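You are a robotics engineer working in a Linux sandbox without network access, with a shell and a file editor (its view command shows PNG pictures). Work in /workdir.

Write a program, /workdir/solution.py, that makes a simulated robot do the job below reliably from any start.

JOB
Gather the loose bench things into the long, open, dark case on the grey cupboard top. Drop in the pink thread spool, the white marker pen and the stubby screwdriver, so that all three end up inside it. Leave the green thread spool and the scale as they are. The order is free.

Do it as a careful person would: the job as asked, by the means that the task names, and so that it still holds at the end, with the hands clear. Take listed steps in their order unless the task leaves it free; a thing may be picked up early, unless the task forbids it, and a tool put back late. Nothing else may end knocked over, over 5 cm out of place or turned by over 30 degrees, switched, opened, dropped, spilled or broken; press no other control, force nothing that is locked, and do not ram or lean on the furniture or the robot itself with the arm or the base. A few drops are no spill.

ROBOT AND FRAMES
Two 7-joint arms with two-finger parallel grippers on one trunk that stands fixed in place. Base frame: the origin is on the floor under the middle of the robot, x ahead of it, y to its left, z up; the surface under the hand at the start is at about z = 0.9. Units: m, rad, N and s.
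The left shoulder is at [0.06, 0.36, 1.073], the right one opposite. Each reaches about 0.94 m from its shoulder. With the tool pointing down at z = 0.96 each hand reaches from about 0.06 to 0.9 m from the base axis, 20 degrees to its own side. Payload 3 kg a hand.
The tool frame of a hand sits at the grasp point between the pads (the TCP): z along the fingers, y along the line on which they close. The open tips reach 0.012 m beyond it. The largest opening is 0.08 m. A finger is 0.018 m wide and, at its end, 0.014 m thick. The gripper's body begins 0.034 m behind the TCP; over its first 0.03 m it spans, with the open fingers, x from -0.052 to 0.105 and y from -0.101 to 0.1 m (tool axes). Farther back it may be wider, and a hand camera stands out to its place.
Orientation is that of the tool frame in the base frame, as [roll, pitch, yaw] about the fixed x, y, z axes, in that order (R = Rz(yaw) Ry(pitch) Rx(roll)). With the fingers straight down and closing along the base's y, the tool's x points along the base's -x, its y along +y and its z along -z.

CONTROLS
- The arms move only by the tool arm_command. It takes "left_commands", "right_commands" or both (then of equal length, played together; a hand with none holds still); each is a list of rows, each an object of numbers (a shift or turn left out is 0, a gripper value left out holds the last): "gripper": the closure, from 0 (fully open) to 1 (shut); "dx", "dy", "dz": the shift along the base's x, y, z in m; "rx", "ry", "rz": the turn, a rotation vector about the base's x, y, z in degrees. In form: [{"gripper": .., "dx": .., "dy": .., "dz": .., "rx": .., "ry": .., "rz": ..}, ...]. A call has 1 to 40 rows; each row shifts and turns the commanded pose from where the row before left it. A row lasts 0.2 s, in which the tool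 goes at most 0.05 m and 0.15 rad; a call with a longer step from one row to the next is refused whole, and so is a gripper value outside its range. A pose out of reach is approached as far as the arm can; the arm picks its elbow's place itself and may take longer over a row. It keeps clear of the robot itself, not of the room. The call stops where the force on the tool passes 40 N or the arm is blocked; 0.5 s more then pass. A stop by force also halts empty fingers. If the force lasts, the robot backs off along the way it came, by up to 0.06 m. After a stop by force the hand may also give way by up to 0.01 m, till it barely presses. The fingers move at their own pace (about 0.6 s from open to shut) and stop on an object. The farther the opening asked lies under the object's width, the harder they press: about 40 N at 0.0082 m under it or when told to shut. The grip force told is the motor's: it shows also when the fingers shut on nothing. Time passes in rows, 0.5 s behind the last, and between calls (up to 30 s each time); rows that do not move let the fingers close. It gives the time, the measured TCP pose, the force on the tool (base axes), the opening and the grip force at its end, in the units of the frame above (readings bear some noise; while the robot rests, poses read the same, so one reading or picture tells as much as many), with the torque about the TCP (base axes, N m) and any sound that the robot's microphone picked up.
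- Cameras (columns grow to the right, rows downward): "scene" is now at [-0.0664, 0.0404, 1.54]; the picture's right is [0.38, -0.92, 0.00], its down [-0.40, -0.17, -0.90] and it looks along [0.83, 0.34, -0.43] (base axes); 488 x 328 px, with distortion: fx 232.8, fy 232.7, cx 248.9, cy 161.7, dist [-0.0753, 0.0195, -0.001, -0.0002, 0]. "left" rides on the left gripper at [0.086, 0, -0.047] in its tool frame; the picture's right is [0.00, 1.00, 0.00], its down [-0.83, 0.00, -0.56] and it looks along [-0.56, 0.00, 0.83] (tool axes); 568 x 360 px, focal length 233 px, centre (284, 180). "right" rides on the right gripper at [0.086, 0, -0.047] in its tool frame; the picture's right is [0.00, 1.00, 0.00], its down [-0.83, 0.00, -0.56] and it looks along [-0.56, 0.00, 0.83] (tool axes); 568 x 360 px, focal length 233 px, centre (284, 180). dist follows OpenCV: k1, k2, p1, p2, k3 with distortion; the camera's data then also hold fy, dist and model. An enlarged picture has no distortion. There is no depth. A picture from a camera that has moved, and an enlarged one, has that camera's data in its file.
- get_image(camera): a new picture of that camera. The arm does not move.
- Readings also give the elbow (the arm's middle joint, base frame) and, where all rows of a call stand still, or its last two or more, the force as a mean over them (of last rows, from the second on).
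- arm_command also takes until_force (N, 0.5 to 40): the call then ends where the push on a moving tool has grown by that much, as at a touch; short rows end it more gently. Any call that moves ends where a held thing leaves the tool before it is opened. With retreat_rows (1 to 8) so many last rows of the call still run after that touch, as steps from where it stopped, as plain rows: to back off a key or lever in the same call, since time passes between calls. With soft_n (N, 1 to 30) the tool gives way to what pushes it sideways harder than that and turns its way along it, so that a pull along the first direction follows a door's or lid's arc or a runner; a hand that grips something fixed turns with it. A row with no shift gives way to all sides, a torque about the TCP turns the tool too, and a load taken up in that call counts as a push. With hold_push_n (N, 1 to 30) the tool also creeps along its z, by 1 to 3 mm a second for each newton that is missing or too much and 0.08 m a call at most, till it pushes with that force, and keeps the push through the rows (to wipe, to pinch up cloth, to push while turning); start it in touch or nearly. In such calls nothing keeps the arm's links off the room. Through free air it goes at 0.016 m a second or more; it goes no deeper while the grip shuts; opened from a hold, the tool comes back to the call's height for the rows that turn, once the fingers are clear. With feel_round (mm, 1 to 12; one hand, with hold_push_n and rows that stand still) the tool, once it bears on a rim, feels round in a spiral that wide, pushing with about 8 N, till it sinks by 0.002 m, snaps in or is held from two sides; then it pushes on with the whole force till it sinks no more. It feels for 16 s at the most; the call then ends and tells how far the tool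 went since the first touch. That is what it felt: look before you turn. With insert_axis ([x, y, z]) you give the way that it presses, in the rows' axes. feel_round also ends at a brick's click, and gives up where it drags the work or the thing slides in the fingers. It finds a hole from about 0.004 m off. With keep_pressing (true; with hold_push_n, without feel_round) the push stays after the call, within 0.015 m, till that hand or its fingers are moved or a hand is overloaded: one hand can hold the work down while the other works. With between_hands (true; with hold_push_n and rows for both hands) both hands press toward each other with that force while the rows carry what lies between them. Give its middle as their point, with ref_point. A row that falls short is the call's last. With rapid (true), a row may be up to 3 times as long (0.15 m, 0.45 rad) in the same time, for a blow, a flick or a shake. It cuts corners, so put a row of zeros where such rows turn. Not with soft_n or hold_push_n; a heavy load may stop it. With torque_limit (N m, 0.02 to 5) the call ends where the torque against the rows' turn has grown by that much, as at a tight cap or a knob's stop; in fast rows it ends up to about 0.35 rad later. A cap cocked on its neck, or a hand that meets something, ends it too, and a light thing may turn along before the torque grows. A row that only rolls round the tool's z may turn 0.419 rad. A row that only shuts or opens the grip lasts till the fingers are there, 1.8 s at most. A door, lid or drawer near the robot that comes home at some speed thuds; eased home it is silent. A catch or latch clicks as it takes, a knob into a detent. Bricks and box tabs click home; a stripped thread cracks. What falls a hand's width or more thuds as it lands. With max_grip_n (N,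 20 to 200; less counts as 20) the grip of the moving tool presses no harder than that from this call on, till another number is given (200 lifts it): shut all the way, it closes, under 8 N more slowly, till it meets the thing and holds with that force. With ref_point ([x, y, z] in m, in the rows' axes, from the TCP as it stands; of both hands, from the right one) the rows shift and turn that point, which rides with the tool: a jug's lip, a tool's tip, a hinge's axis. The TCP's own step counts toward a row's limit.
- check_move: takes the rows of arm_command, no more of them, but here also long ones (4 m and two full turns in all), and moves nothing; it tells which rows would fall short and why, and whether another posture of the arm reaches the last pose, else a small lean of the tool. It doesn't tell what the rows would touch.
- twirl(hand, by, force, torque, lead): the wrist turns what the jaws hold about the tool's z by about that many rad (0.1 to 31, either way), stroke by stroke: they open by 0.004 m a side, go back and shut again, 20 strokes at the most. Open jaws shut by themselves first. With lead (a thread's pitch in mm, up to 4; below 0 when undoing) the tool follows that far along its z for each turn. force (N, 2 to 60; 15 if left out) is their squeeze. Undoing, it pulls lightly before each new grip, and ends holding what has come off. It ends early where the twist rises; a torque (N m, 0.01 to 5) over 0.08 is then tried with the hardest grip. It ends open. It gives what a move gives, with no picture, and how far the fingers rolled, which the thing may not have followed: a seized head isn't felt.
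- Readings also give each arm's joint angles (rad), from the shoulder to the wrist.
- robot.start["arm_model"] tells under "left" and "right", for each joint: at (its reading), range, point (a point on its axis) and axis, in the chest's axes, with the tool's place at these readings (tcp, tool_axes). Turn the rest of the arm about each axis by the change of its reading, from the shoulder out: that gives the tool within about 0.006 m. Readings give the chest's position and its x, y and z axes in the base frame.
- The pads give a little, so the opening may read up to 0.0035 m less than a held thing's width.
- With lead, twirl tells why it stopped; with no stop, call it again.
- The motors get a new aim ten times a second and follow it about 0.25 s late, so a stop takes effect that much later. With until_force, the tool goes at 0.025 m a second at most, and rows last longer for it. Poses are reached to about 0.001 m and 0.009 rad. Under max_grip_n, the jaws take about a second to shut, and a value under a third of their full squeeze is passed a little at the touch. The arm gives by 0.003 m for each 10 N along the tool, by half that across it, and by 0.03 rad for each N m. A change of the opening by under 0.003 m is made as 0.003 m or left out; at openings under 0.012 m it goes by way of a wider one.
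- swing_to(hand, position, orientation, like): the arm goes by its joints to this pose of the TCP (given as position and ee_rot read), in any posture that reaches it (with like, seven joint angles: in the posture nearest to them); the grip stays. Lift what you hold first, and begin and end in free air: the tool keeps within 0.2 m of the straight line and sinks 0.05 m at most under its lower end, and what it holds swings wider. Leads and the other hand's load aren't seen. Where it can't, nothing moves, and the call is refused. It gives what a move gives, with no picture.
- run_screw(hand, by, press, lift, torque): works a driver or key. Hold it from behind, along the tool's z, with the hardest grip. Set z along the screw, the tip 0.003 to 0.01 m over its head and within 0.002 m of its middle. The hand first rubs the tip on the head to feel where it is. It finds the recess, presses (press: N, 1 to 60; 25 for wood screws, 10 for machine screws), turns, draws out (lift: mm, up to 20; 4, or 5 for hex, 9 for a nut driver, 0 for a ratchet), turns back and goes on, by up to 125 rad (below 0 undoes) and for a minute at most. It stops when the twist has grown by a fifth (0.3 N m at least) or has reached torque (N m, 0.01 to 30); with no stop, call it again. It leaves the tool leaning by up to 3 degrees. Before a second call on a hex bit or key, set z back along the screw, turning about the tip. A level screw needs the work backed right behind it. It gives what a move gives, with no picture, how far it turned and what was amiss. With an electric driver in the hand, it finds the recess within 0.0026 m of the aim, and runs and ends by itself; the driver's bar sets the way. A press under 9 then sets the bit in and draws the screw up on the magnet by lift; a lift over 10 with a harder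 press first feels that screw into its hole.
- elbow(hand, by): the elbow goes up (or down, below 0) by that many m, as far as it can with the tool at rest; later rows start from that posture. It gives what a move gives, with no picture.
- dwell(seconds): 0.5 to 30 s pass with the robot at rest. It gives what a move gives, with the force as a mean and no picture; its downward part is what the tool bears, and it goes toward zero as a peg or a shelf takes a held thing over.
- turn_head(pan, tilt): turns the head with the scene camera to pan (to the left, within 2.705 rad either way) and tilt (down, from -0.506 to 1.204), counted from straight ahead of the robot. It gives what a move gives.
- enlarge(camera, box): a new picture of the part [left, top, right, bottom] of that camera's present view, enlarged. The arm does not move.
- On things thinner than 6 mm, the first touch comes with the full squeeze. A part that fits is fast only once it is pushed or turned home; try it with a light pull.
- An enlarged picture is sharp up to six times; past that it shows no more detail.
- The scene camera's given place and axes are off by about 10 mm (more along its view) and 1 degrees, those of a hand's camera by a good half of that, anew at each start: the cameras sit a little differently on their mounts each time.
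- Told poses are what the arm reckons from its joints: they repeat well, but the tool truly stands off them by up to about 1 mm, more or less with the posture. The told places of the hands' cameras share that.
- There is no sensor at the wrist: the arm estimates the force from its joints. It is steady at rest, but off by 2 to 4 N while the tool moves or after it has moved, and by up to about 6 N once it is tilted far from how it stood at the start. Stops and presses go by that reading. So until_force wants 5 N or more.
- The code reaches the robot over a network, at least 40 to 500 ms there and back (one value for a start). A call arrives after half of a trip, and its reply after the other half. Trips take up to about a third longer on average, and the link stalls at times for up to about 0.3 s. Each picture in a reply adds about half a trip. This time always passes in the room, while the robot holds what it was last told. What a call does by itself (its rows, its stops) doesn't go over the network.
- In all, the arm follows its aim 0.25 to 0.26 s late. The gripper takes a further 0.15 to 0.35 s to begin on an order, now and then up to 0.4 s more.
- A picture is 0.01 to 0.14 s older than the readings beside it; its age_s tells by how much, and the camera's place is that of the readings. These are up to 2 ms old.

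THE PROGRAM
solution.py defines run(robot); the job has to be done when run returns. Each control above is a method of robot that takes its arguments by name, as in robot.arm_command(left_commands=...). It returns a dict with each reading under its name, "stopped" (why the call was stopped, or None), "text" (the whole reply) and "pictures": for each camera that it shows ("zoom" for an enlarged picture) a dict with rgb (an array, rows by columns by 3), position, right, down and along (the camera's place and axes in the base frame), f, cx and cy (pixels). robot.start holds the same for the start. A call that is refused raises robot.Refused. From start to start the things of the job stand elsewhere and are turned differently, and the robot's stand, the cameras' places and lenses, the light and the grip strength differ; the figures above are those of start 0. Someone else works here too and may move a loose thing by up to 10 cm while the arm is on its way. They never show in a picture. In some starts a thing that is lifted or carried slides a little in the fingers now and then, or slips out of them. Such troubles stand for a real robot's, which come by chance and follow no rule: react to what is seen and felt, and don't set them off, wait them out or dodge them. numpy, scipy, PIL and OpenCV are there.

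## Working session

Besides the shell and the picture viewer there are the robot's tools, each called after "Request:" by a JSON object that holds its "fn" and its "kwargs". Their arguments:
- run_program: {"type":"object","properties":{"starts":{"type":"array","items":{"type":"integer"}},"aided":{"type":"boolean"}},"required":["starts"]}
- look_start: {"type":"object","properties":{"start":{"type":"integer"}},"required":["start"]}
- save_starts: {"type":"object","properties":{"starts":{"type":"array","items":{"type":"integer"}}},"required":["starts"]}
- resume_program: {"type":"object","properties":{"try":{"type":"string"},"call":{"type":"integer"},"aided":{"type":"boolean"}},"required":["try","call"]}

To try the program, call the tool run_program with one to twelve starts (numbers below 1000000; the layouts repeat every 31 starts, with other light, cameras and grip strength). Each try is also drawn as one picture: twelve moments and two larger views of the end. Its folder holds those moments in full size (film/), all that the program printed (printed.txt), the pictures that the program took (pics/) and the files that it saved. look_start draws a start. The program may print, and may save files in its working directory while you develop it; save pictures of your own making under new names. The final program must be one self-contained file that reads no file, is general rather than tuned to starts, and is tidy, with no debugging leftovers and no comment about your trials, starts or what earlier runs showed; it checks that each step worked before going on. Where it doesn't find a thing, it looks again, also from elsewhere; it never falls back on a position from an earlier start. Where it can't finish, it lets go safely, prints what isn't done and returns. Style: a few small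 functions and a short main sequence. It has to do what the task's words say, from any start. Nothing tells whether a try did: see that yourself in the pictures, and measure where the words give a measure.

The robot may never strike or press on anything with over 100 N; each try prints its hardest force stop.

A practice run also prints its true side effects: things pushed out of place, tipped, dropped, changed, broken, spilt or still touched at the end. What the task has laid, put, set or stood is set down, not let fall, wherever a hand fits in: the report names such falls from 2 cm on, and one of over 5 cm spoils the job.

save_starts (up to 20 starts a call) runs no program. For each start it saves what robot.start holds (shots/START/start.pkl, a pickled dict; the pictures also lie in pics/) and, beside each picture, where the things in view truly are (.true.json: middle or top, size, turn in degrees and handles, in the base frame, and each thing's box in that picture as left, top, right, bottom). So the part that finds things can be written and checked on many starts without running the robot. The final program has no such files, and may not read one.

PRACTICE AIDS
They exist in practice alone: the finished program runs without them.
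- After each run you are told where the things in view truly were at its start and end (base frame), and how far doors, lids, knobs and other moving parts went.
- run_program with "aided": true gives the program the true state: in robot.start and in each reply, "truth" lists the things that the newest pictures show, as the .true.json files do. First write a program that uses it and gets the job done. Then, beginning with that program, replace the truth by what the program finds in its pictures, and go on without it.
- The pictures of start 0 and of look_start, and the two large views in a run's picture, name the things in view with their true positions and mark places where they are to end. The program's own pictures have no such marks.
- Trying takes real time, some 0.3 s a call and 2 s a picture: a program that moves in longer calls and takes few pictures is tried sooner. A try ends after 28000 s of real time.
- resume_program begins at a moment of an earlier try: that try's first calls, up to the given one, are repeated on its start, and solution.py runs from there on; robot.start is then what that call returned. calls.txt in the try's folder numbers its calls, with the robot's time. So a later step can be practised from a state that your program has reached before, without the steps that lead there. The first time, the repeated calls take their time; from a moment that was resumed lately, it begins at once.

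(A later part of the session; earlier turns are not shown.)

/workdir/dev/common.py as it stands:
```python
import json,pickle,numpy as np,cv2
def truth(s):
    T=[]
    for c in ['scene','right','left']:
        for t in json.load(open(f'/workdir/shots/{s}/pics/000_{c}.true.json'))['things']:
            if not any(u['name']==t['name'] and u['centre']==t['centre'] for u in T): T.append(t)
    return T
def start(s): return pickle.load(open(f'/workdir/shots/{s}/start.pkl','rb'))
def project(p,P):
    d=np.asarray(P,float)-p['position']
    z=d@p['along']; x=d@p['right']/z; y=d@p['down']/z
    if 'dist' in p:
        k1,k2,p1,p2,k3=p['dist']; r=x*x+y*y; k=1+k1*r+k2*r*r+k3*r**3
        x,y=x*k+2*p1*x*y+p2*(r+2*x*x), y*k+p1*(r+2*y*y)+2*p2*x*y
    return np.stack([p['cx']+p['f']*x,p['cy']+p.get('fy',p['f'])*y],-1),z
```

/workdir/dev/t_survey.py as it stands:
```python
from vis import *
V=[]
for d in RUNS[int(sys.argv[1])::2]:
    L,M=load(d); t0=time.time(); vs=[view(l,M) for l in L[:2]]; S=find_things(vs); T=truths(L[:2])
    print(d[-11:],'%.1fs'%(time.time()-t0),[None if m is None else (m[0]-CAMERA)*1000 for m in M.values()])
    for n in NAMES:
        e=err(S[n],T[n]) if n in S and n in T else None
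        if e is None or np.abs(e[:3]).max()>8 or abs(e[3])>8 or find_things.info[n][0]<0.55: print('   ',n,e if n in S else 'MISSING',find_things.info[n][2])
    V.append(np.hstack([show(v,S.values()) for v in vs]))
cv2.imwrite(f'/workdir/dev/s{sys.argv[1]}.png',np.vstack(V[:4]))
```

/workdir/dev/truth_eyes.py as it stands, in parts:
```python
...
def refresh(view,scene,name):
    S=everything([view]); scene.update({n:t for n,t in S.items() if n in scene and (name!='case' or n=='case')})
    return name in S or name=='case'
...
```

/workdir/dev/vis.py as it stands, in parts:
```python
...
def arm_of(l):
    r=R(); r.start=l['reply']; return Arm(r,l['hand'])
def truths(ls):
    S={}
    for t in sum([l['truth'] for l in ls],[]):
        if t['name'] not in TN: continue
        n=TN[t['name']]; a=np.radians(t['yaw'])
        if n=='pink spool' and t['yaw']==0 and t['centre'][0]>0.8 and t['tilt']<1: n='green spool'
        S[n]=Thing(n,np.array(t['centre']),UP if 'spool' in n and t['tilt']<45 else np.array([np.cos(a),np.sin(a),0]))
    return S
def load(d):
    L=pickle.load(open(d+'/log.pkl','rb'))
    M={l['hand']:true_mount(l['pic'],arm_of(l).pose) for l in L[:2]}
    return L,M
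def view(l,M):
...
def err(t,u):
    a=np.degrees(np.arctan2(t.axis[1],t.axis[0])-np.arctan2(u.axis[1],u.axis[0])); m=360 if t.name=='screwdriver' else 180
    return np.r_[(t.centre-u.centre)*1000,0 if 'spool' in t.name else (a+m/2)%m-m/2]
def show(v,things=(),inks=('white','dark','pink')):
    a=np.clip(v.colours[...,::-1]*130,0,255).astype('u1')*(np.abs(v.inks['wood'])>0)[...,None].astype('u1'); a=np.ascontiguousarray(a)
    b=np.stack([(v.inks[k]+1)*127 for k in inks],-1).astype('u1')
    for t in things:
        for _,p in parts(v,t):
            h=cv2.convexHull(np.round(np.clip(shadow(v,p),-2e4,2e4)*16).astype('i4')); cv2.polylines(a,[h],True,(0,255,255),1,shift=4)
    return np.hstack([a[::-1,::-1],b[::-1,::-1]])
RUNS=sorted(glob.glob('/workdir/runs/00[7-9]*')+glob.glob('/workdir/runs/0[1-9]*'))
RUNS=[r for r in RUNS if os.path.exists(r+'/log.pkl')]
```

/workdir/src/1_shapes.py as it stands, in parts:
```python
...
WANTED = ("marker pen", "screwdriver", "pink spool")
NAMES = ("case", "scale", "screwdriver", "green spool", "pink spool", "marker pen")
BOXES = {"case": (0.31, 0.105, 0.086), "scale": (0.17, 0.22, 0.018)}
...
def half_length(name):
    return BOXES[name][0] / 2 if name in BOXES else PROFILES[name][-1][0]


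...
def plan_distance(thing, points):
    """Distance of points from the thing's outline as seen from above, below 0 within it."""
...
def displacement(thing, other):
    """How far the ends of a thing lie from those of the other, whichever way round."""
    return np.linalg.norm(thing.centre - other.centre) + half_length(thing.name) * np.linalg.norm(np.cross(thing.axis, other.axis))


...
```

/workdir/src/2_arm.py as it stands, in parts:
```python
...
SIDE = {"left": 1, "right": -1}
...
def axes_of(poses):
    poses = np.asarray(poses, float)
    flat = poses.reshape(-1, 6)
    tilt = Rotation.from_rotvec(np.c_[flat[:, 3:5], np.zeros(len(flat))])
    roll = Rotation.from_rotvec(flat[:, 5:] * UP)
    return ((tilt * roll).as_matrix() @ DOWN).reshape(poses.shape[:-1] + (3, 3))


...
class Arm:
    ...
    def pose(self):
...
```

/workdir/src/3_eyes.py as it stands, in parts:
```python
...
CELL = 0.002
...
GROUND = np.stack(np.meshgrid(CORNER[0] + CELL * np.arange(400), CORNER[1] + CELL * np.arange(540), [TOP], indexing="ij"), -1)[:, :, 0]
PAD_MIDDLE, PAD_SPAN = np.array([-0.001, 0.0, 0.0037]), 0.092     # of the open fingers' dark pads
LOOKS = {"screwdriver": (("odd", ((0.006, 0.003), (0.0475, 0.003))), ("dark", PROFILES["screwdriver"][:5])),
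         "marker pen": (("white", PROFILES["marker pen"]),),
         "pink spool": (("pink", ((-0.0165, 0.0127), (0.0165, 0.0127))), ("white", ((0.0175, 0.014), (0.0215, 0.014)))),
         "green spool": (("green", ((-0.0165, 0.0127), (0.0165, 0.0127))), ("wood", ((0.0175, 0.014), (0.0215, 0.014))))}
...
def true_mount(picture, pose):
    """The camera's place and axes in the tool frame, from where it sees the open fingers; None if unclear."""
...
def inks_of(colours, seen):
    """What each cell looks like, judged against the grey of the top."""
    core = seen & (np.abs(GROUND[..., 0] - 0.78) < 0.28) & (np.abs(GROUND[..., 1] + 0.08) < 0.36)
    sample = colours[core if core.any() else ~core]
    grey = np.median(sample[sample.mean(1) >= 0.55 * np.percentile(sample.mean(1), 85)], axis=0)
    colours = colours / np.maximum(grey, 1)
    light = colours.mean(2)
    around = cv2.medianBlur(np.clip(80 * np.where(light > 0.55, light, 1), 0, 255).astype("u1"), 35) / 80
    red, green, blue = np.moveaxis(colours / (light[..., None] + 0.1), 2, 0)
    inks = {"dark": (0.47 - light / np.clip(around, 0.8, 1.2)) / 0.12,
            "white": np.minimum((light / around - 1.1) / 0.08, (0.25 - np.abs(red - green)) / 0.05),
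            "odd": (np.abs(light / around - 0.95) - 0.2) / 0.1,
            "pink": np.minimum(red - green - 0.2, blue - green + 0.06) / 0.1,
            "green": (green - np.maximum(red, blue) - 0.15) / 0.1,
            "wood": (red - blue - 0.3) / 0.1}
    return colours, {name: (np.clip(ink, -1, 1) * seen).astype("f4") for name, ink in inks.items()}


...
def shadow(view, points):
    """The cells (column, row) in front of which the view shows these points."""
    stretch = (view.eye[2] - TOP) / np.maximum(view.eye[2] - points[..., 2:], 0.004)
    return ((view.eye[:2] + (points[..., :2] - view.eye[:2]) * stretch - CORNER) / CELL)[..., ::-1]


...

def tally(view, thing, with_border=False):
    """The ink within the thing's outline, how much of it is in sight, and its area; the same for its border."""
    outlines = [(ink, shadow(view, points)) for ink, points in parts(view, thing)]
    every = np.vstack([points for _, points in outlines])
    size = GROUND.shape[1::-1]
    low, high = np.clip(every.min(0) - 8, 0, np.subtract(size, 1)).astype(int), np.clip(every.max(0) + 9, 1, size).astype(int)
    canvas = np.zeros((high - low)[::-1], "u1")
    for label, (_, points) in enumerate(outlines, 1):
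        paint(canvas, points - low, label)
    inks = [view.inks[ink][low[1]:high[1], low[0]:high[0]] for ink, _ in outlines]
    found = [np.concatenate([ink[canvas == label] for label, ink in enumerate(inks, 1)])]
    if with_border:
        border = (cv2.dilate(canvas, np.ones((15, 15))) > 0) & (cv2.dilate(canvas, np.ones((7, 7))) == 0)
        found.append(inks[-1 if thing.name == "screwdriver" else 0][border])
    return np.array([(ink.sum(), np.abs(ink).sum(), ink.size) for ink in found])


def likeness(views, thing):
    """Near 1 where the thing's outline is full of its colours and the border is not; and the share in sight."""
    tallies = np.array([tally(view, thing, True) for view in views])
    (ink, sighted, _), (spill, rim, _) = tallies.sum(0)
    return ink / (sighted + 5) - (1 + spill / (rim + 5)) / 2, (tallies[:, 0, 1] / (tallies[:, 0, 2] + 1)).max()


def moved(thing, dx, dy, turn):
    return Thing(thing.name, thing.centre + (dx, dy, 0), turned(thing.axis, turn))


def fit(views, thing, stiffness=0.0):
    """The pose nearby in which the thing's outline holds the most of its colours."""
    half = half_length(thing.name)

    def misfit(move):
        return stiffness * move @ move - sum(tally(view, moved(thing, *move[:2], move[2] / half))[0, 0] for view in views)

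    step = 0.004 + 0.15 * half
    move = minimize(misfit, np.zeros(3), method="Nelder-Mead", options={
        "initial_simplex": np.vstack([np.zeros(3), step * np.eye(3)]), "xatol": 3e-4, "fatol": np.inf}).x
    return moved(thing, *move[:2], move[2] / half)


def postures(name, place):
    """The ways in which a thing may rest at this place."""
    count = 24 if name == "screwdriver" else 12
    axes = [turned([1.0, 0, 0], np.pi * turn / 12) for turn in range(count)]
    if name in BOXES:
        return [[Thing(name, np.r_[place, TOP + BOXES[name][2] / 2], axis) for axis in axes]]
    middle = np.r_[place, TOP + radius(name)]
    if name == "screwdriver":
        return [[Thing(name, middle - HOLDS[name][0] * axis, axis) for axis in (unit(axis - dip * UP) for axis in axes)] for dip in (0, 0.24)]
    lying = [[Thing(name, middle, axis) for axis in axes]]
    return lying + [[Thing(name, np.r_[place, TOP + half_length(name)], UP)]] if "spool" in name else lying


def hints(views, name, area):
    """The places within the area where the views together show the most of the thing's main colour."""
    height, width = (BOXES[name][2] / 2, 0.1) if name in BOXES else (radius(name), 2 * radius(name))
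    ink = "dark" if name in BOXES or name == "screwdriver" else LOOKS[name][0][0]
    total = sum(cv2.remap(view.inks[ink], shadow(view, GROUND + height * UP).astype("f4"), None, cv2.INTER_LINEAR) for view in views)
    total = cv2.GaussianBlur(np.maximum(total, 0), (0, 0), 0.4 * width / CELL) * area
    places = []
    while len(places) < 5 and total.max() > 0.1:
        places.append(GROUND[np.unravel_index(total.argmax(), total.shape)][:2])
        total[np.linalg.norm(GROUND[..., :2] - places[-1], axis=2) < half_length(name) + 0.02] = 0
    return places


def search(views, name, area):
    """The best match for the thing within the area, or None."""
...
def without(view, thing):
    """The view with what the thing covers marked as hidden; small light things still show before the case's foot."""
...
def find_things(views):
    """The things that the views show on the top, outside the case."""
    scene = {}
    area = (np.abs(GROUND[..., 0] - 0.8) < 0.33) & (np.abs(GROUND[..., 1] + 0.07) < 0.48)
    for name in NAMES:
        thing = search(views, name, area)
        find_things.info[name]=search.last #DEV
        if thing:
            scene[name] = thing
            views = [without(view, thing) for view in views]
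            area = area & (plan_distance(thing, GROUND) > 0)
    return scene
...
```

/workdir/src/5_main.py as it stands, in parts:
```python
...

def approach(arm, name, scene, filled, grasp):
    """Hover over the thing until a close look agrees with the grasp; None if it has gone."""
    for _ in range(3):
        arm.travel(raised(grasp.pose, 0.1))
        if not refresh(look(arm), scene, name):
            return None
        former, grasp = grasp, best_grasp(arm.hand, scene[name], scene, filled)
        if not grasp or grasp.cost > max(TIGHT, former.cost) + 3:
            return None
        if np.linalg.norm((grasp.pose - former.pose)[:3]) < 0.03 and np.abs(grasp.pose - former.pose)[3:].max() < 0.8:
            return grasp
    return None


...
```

View /workdir/dev/s0.png

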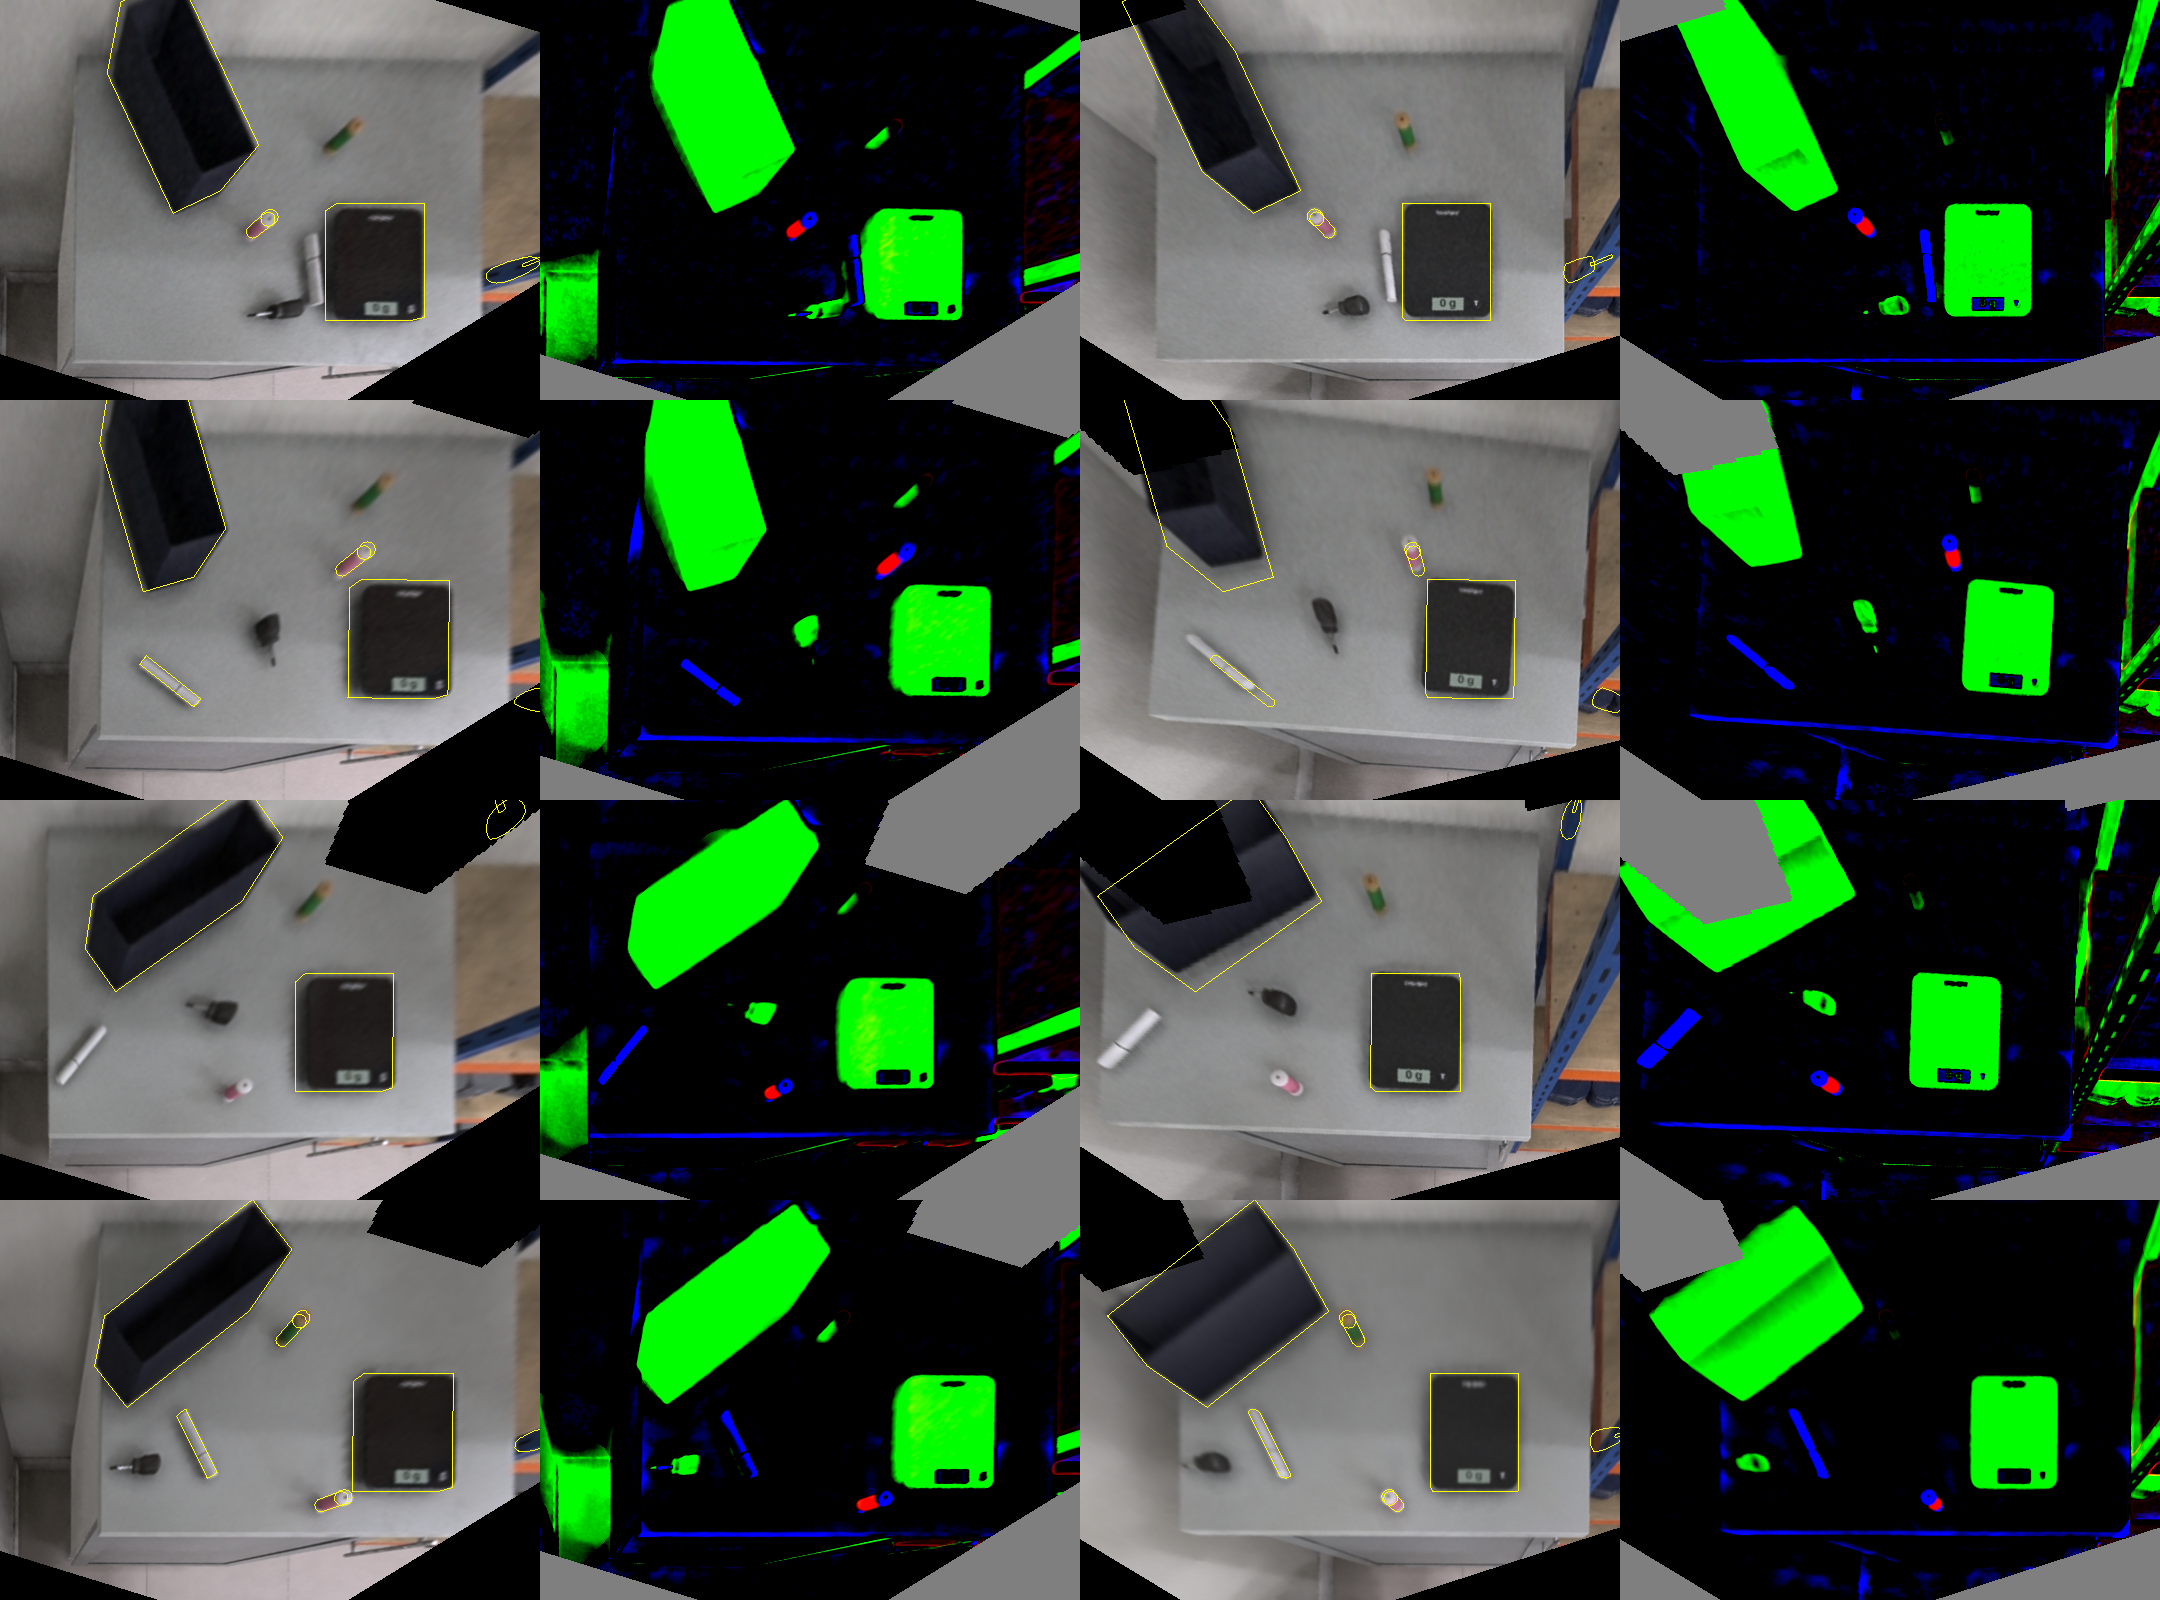

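```bash
cd /workdir; python3 - <<'E'
p='src/3_eyes.py'; s=open(p).read()
s=s.replace('''"dark": (0.47 - light / np.clip(around, 0.8, 1.2)) / 0.12,''','''"plain": np.minimum((light - 0.4) / 0.1, (0.22 - np.abs(red - blue)) / 0.05),
            "dark": (0.5 - light / np.clip(around, 0.8, 1.2)) / 0.2,''')
s=s.replace('''"green": (green - np.maximum(red, blue) - 0.15) / 0.1,
            "wood": (red - blue - 0.3) / 0.1}''','''"green": np.minimum(green - red - 0.08, green - blue - 0.15) / 0.1,
            "wood": np.minimum(red - blue - 0.22, green - blue - 0.06) / 0.1}''')
s=s.replace('''        found.append(inks[-1 if thing.name == "screwdriver" else 0][border])''','''        found.append(np.minimum(view.inks["plain"][window], -view.inks[main_ink(thing.name)][window])[border])''')
s=s.replace('''    inks = [view.inks[ink][low[1]:high[1], low[0]:high[0]] for ink, _ in outlines]
    found = [np.concatenate([ink[canvas == label] for label, ink in enumerate(inks, 1)])]''','''    window = np.s_[low[1]:high[1], low[0]:high[0]]
    found = [np.concatenate([view.inks[ink][window][canvas == label] for label, (ink, _) in enumerate(outlines, 1)])]''')
s=s.replace('''def tally(''','''def main_ink(name):
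    return "dark" if name in BOXES or name == "screwdriver" else LOOKS[name][0][0]


def tally(''')
s=s.replace('''    ink = "dark" if name in BOXES or name == "screwdriver" else LOOKS[name][0][0]
''','').replace("cv2.remap(view.inks[ink], shadow","cv2.remap(view.inks[main_ink(name)], shadow")
a=s.index('def likeness'); b=s.index('def moved')
s=s[:a]+s[b:]
s=s.replace('''def postures(''','''def likeness(views, thing):
    """Near 1 where the thing's outline is full of its colours and lies on the bare top; and the share in sight."""
    scores, shares = [], []
    for view in views:
        (ink, sighted, area), (bare, border, _) = tally(view, fit([view], thing, 0.03) if views[1:] else thing, True)
        scores.append(ink / (sighted + 5) - (1 - bare / (border + 5)) / 2)
        shares.append(sighted / (area + 1) + 1e-6)
    return np.average(scores, weights=shares), max(shares)


def postures(''')
s=s.replace('''    half = half_length(thing.name)

    def misfit(move):
        return stiffness * move @ move - sum(tally(view, moved(thing, *move[:2], move[2] / half))[0, 0] for view in views)
''','''    half = half_length(thing.name)

    def misfit(move):
        ink = sum(tally(view, moved(thing, *move[:2], move[2] / half))[0, 0] for view in views)
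        return stiffness * half * move @ move / CELL ** 3 - ink
''')
s=s.replace('''    area = (np.abs(GROUND[..., 0] - 0.8) < 0.33) & (np.abs(GROUND[..., 1] + 0.07) < 0.48)
''','''    area = WORKTOP
''').replace('''PAD_MIDDLE, PAD_SPAN =''','''WORKTOP = (np.abs(GROUND[..., 0] - 0.8) < 0.33) & (np.abs(GROUND[..., 1] + 0.02) < 0.43)
PAD_MIDDLE, PAD_SPAN =''')
s+='''def refresh(view, scene, name):
    """Correct the scene from a close view; False if the named thing is not seen near where it was."""
    seen = set()
    for known in [scene[other] for other in NAMES if other in scene]:
        if known.name == name != "case":
            near = np.linalg.norm((GROUND - known.centre)[..., :2], axis=2) < 0.13
            thing = search([view], name, near & WORKTOP & (plan_distance(scene["case"], GROUND) > 0))
            refresh.info[name]=search.last #DEV
        else:
            thing = fit([view], known, 0.03)
            score, share = likeness([view], thing)
            refresh.info[known.name]=(score,thing,(round(score,2),round(share,2))) #DEV
            if score < 0.4 or share < 0.25 or displacement(thing, known) > 0.03:
                thing = None
        if thing:
            scene[known.name] = thing
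            seen.add(known.name)
        view = without(view, scene[known.name])
    return name in seen
refresh.info={} #DEV


'''
open(p,'w').write(s)
p='dev/vis.py'; s=open(p).read()
s=s.replace("""    M={l['hand']:true_mount(l['pic'],arm_of(l).pose) for l in L[:2]}
""","""    M={}
    for h in SIDE:
        if any(l['by']=='calibrate' for l in L): ms=[true_mount(l['pic'],arm_of(l).pose) for l in L if l['hand']==h and l['by']=='calibrate']
        else: ms=[true_mount(l['pic'],arm_of(l).pose) for l in L if l['hand']==h and arm_of(l).width>0.078]
        ms=[m for m in ms if m]
        if ms:
            F=np.array([np.r_[m[0],0.1*m[1].ravel()] for m in ms]); F=np.unique(F.round(4),axis=0,return_index=True); D=np.linalg.norm(F[0][:,None]-F[0],axis=2)
            roll=[abs(ms[i][1][0,0]) for i in F[1]]
            M[h]=ms[F[1][np.argmin(np.minimum(D,0.003).sum(1)+0.1*np.array(roll))]]
        else: M[h]=None
    L=[l for l in L if l['by']!='calibrate']
""")
s=s.replace("def truths(ls):\n    S={}","def truths(ls,d=None):\n    S={}\n    if d: S.update({n:t for n,t in scene_of_start(int(d.split('start')[-1])%31).items() if n in ('scale','green spool')})")
s=s.replace("def load(d):","def scene_of_start(s): return truths([dict(truth=[dict(t,tilt=t.get('tilt',0)) for t in truth(s)])])\ndef load(d):")
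open(p,'w').write(s)
p='dev/t_survey.py'; s=open(p).read()
s=s.replace("truths(L[:2])","truths(L[:2],d)").replace("if e is None or np.abs","if n not in S or find_things.info[n][0]<0.5 or e is not None and (np.abs").replace(" or find_things.info[n][0]<0.55:","):")
open(p,'w').write(s)
E
cat > dev/t_close.py <<'E'
from vis import *
V=[];E=[]
for d in RUNS[int(sys.argv[1])::2]:
    L,M=load(d); S=None
    for i,l in enumerate(L):
        if l['by']=='<listcomp>' or l['by']=='survey':
            if l['hand']=='right' and arm_of(l).pose[2]>1.3: S=find_things([view(k,M) for k in L[i-1:i+1]])
        if l['by']=='approach':
            T=truths([l],d); a=arm_of(l); n=min([n for n in WANTED if n in T],key=lambda n:np.linalg.norm((T[n].centre-a.pose[:3])[:2]))
            if n not in S: print(d[-11:],i,n,'not in survey'); S[n]=T[n]
            v=view(l,M); ok=refresh(v,S,n); e=err(S[n],T[n]); et=(e[:3])@axes_of(np.r_[0,0,0,0,0,a.pose[5]])
            E.append((WANTED.index(n),*et,e[3],refresh.info[n][0]))
            if not ok or np.abs(e[:2]).max()>3.5 or abs(e[3])>4 or refresh.info[n][0]<0.5: print(d[-11:],i,n,ok,et,e[3].round(1),refresh.info[n][2]); V.append(show(v,S.values()))
            for m in S:
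                if m in T and m!=n and np.abs(err(S[m],T[m])[:2]).max()>7 and plan_distance(T[m],T[n].centre)<0.12: print('      ',d[-11:],i,m,err(S[m],T[m]),refresh.info[m][2])
E=np.array(E); np.set_printoptions(precision=2)
for k in range(3): print(WANTED[k],np.median(E[E[:,0]==k,1:],0),E[E[:,0]==k,1:].std(0))
while len(V)%2 or not V: V.append(show(v)*0)
cv2.imwrite(f'/workdir/dev/c{sys.argv[1]}.png',np.vstack([np.hstack(V[i:i+2]) for i in range(0,min(len(V),8),2)]))
E
cd dev; (python3 t_survey.py 0 > /tmp/p1.txt 2>&1 & python3 t_survey.py 1 > /tmp/p2.txt 2>&1; wait); cat /tmp/p1.txt /tmp/p2.txt;  (python3 t_close.py 0 > /tmp/p1.txt 2>&1 & python3 t_close.py 1 > /tmp/p2.txt 2>&1; wait); cat /tmp/p1.txt /tmp/p2.txt
```

```text
007_start17 1.7s [array([-0.3,  5.3,  4.8]), array([10.3, -0.4, -6.3])]
    screwdriver [   7.6  -38.    -4.6 -166.6] [0.32, 0.24, 0.2, 0.18, -0.78, -0.84]
/007_start4 1.5s [array([2.7, 5.3, 1.4]), array([-1.4,  9.7, -3.6])]
    screwdriver [-5.2  9.   1.5 -3.6] [0.68, 0.62, -0.79, -0.82]
    pink spool [-11.   -5.1   0.5   0. ] [0.78, 0.18]
    marker pen [ 0.5  1.5  0.  -4. ] [0.46, 0.07, -0.34]
008_start31 1.5s [array([-3. , -2.6, -4.1]), array([  3.5,   1.5, -18.2])]
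    case [8.5 5.2 0.  2.1] [0.95, 0.94, -0.25, -1.94]
    scale [ 6.  13.4  0.  -1. ] [0.77, 0.77, 0.77, 0.77, 0.38]
    screwdriver [ 10.    5.8  -4.6 -13.5] [0.67, 0.53, -0.4, -0.44]
    pink spool [12.1 25.9  0.5  0. ] [0.68, -0.11]
    marker pen MISSING [-0.06, -0.15, -0.31, -0.9, -1.71]
008_start33 1.8s [array([-5.5, -1.8,  3. ]), array([-0.5,  1. , -5.4])]
    screwdriver [ 6.1 -4.7 -4.6 -4.6] [0.49, 0.3, -0.82, -0.88]
    marker pen [ 5.1 -3.4  0.  -0.9] [0.39, 0.38, -0.15, -0.2, -0.67]
008_start36 1.6s [array([ 6.3, -2.8,  3.8]), array([ 3.4, -4.4,  2.5])]
    case [ 3.5 10.5  0.  -1.3] [0.93, 0.93, 0.93, -0.43, -1.86]
    scale [ 8.3  7.6  0.  -0.9] [0.74, 0.73, 0.73, 0.72, 0.36]
    screwdriver [ 4.2  7.9 -4.6 -8.4] [0.64, 0.6, 0.26, 0.26, -0.82, -0.85]
008_start39 2.2s [array([-2.4, -0.9,  3.2]), array([-3.7, -2.1,  9.6])]
    screwdriver [-266.8  120.     1.5  -42.4] [0.5, 0.33, 0.33, 0.28]
008_start41 2.4s [array([0.9, 6.8, 7.9]), array([-8.1,  2.9,  0.6])]
    marker pen MISSING [0.25, 0.09, -0.31, -0.42, -1.94]
008_start43 2.1s [array([ 1.7, -2.9, -0.1]), array([-4.1, -5.6, -1.7])]
    marker pen [-7.5 -0.1  0.   1.9] [0.43, 0.16, -0.35, -2.08]
007_start27 1.8s [array([ 8.6,  9.1, -4.8]), array([ 4.3,  0.6, -1.3])]
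    marker pen [-0.5 -8.   0.  -1.2] [0.8, 0.8, -0.17, -1.7, -1.74]
/007_start7 1.6s [array([-7.2, -3.2,  9.7]), array([ 0.7, -1.3,  0.4])]
    screwdriver [-4.6 -9.7 -4.6  1.7] [0.44, 0.11, -0.11, -1.84]
    green spool None [0.41, -0.57]
008_start32 1.9s [array([ 8. , -0.7, -4.4]), None]
    case [5.6 9.1 0.  0.4] [0.97, 0.97, 0.97, -0.34, -1.94]
    screwdriver [ -4.8  51.9  -4.6 158.8] [0.53, 0.48, -0.02, -0.13, -0.71, -0.72]
    pink spool [-1.7 10.   0.5  0. ] [0.74, -0.03]
008_start34 1.7s [array([-0.7,  2. ,  3. ]), array([4.8, 6.2, 1. ])]
    marker pen [-4.5 -3.6  0.  -0.6] [0.5, 0.5, -0.33, -1.94, -1.94]
008_start37 2.2s [array([-0.1,  0.4,  2.9]), array([-5.8,  5.2, -1.2])]
    screwdriver [   9.    40.7   -4.6 -177.3] [0.73, 0.39, -0.1, -0.15]
    green spool [-13.3  -8.4   0.5   0. ] [0.75, -0.18]
008_start40 2.2s [array([-0.9,  3.8,  6.5]), array([-3.4,  0.4,  4.4])]
    screwdriver [ 4.3 -2.8 -4.6 -7.4] [0.47, 0.13, -1.51, -1.71]
    marker pen [-0.4 -1.5  0.  -0.2] [0.32, 0.32, -0.07, -0.08, -0.11]
008_start42 2.3s [array([3. , 4.7, 1.5]), array([ 7.5, -5.9, -6.2])]
    screwdriver [-109.6  509.6   -4.6  -58.6] [0.31, 0.28, 0.28, 0.25, -0.77, -0.79]
008_start44 2.1s [array([ 1.7, -2. ,  2.6]), array([-5.4,  5.3, -0.5])]
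    case [15.9  2.   0.  -0.2] [0.95, 0.95, 0.94, -0.43, -1.94]
    scale [ 9.7 -1.3  0.   0. ] [0.77, 0.76, 0.76, 0.76, 0.37]
    screwdriver [462.4  78.2   1.5 158.6] [0.47, 0.41, 0.34, 0.32]
    marker pen MISSING [0.12, 0.1, -1.7, -1.94, -1.94]
007_start17 5 pink spool True [ 1.1 -0.2 -0.5] 0.0 [0.3, -0.58]
007_start17 15 screwdriver True [  68.  -133.8   -1.5] 91.0 [0.84, 0.78, 0.68, 0.66]
007_start17 25 marker pen True [ 2. -1.  0.] -0.9 [0.41, 0.41]
/007_start4 13 marker pen not in survey
/007_start4 13 marker pen True [ 1.3 -1.7  0. ] -0.3 [0.41, 0.39]
/007_start4 23 screwdriver True [ 5.2 -1.9  4.6] -2.1 [0.72, 0.59]
       /007_start4 33 scale [-8.5  5.5  0.  -2.2] (np.float64(0.58), np.float64(0.28))
/007_start4 41 pink spool not in survey
008_start31 5 marker pen not in survey
008_start31 5 marker pen False [0. 0. 0.] 0.0 [0.2, -0.09]
008_start31 15 screwdriver True [ 2.6  3.7 -1.5] -5.5 [0.82, 0.82]
008_start31 32 pink spool not in survey
008_start33 15 screwdriver True [75.6 36.1 -1.5] 100.5 [0.86, 0.82, 0.64, 0.63, 0.56, 0.52]
008_start36 15 marker pen False [1.4 1.9 0. ] 0.0 [0.28, 0.2]
008_start36 22 marker pen False [2.9 1.9 0. ] 0.7 [-0.16, -0.32]
       008_start36 22 case [ 3.1  7.6  0.  -1. ] (np.float64(0.99), np.float64(0.1))
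008_start36 32 screwdriver True [  77.4 -110.7   -1.5] 86.7 [0.86, 0.75, 0.74, 0.74, 0.72, 0.71]
008_start39 11 marker pen False [-3.5  0.1  0. ] -1.0 [0.25, -0.08, -0.89]
       008_start39 11 screwdriver [-270.3  120.4    1.5  -41.8] (np.float64(-0.5), np.float64(0.0))
008_start39 19 screwdriver False [-199.4  219.2   -1.5] -41.6 []
008_start41 5 screwdriver True [ 2.1 -4.7  4.6] 6.4 [0.83, 0.83]
008_start41 22 marker pen not in survey
008_start41 22 marker pen True [ 1.8 -1.7  0. ] -1.2 [0.45, 0.45, -1.56]
008_start41 32 screwdriver True [ 1.2 -4.2  4.6] 6.4 [0.82, 0.76]
       008_start41 32 scale [7.4 0.6 0.  2.8] (np.float64(0.56), np.float64(0.63))
008_start43 5 marker pen False [6.2 4.1 0. ] 1.9 [0.3, 0.05, -1.94]
008_start43 25 screwdriver True [-187.1   28.1    4.6] -143.3 [0.84, 0.74, 0.73, 0.7, 0.16, 0.1]
marker pen [ 1.37 -0.49  0.   -0.16  0.35] [2.34 1.87 0.   0.98 0.22]
screwdriver [ 2.6  -1.94 -1.5   6.35  0.83] [99.17 94.43  3.02 72.42  0.26]
pink spool [ 0.06 -0.46 -0.5   0.    0.63] [1.21 1.17 0.   0.   0.11]
007_start27 15 screwdriver True [4.7 1.4 4.6] -2.9 [0.76, 0.56]
007_start27 31 marker pen False [-7.4 -2.9  0. ] -0.5 [0.16, -0.09]
/007_start7 3 marker pen True [2.4 0.3 0. ] -0.3 [0.31, 0.3, -0.79]
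/007_start7 11 screwdriver True [ 75.  -25.   -1.5] 134.1 [0.91, 0.87, 0.7, 0.65]
       /007_start7 19 case [-6.3 -8.3  0.  -0.1] (np.float64(-1.13), np.float64(0.08))
008_start34 32 screwdriver True [ 0.7 70.1 -1.5] 35.9 [0.89, 0.88, 0.65, 0.62]
008_start37 3 marker pen False [-2.5 -8.   0. ] 0.6 [0.21, -0.12]
008_start37 8 marker pen False [  0.1 -11.    0. ] 1.9 [0.08, -0.22, -0.43]
       008_start37 8 case [-10.8  -5.5   0.    2.6] (np.float64(0.89), np.float64(0.56))
       008_start37 8 screwdriver [   9.    38.4   -4.6 -177.5] (np.float64(-0.5), np.float64(0.0))
008_start37 24 screwdriver True [-47.4 -12.3   4.6] 157.0 [0.67, 0.63, 0.52, 0.51]
008_start40 5 marker pen True [ 1.2 -1.3  0. ] -1.4 [0.36, 0.35]
008_start42 5 marker pen False [ 3.2 -3.   0. ] -1.7 [0.25, 0.24]
008_start42 15 screwdriver True [ 108.2 -145.    -1.5] 75.6 [0.93, 0.9, 0.78, 0.75]
008_start44 5 screwdriver False [ -77.3 -462.5   -1.5] 158.6 []
008_start44 15 marker pen not in survey
008_start44 15 marker pen False [0. 0. 0.] 0.0 [0.25, 0.03, -0.14, -0.42]
       008_start44 15 scale [10.4 -2.4  0.  -1. ] (np.float64(0.68), np.float64(0.41))
008_start44 25 pink spool True [-1.2  2.3 -0.5] 0.0 [0.33, -0.71]
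       008_start44 25 scale [ 9.5 -1.4  0.   0. ] (np.float64(0.2), np.float64(0.48))
marker pen [ 0.05 -1.31  0.   -0.4   0.28] [2.83 3.56 0.3  1.02 0.2 ]
screwdriver [ 0.34 -6.73  1.53 55.73  0.77] [ 56.   158.01   3.03  67.47   0.28]
pink spool [-0.11 -0.23 -0.5   0.    0.67] [0.92 0.92 0.   0.   0.13]
```

View /workdir/dev/c0.png

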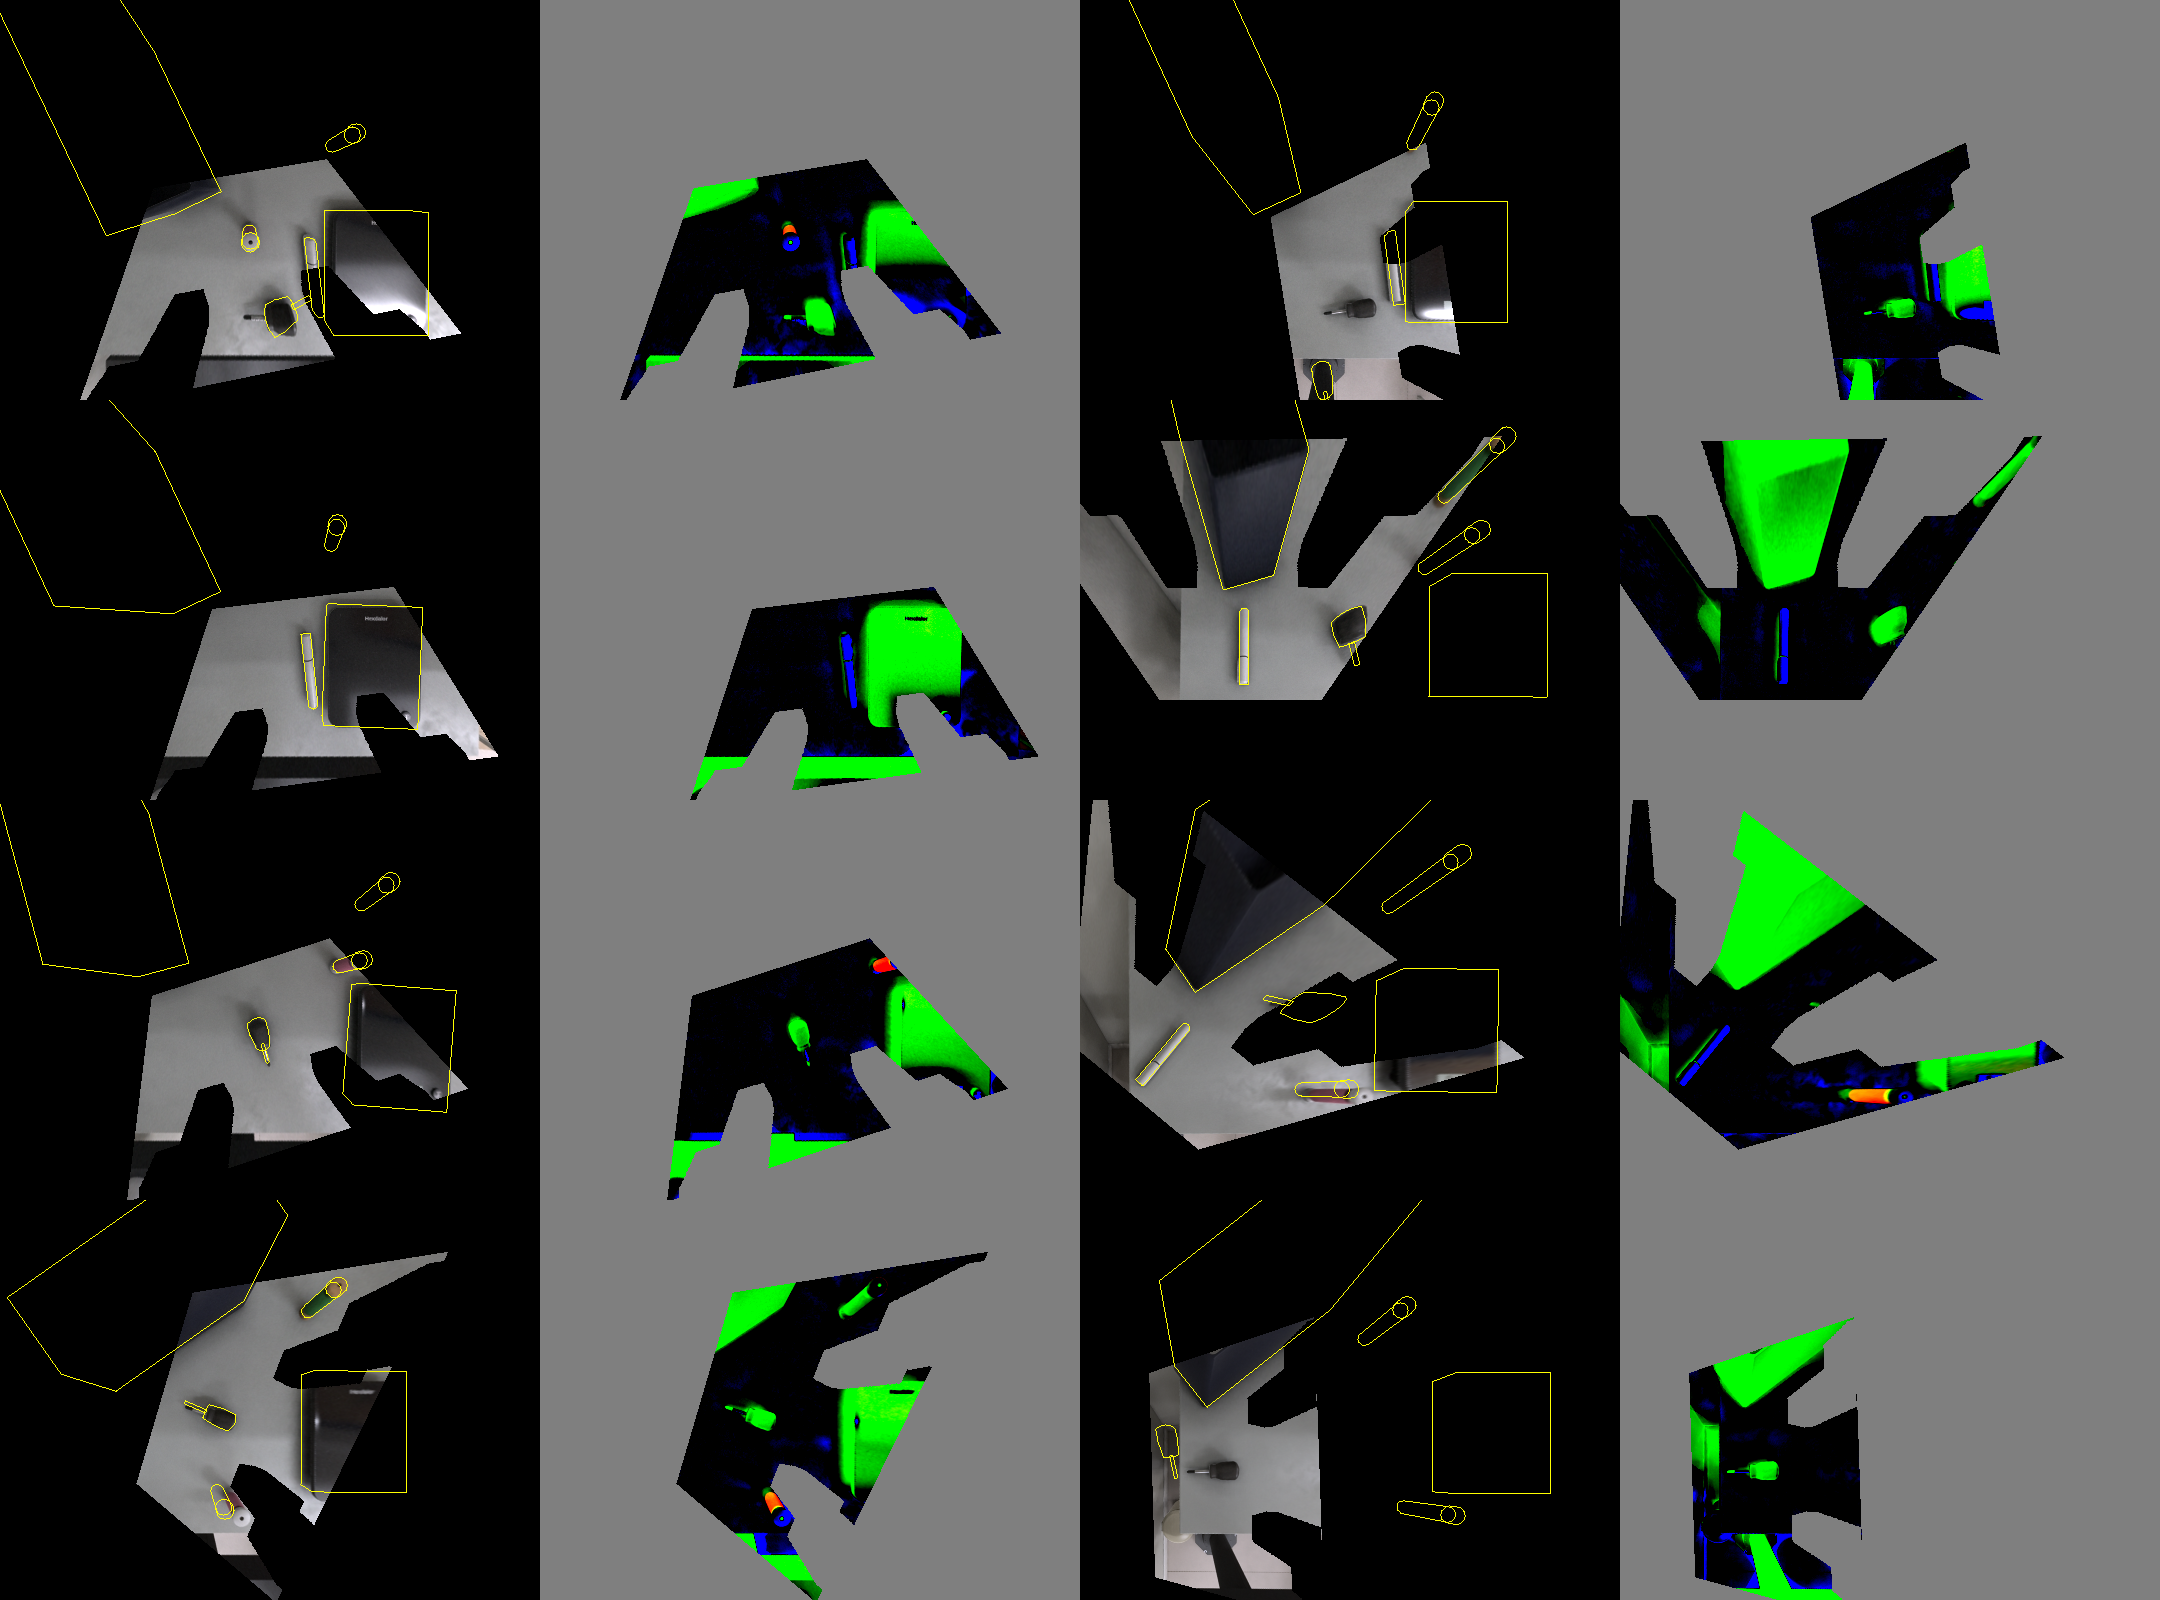

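```bash
cd /workdir/dev; cat > crops.py <<'E'
from vis import *
n=sys.argv[1]; rows=[]
for d in RUNS[:16]:
    L,M=load(d); T=truths(L[:2],d); t=T[n]; V=[]
    ls=L[:2]+[l for l in L if l['by']=='approach' and n in truths([l]) and np.linalg.norm((truths([l])[n].centre-arm_of(l).pose[:3])[:2])<0.06][:1]
    for l in ls:
        v=view(l,M); t=truths([l]).get(n,T[n]); c=shadow(v,t.centre); a=t.axis[1::-1]; b=np.array([-a[1],a[0]])
        A=np.c_[a/2,b/2,c-a*50-b*25]
        V.append(cv2.warpAffine(np.clip(v.colours[...,::-1]*140,0,255).astype('u1'),A,(200,100),flags=cv2.WARP_INVERSE_MAP|cv2.INTER_LINEAR))
    while len(V)<3: V.append(V[0]*0)
    r=np.hstack(V); cv2.putText(r,d.split('start')[-1],(2,12),0,.45,(0,255,255)); rows.append(r)
cv2.imwrite(f'a{sys.argv[2]}.png',np.hstack([np.vstack(rows[:8]),np.vstack(rows[8:])]))
E
python3 crops.py 'marker pen' 0 & python3 crops.py screwdriver 1; wait; python3 -c "
import cv2,numpy as np
cv2.imwrite('a.png',np.vstack([cv2.imread('a0.png'),cv2.imread('a1.png')]))"
```

```text
(no output)
```

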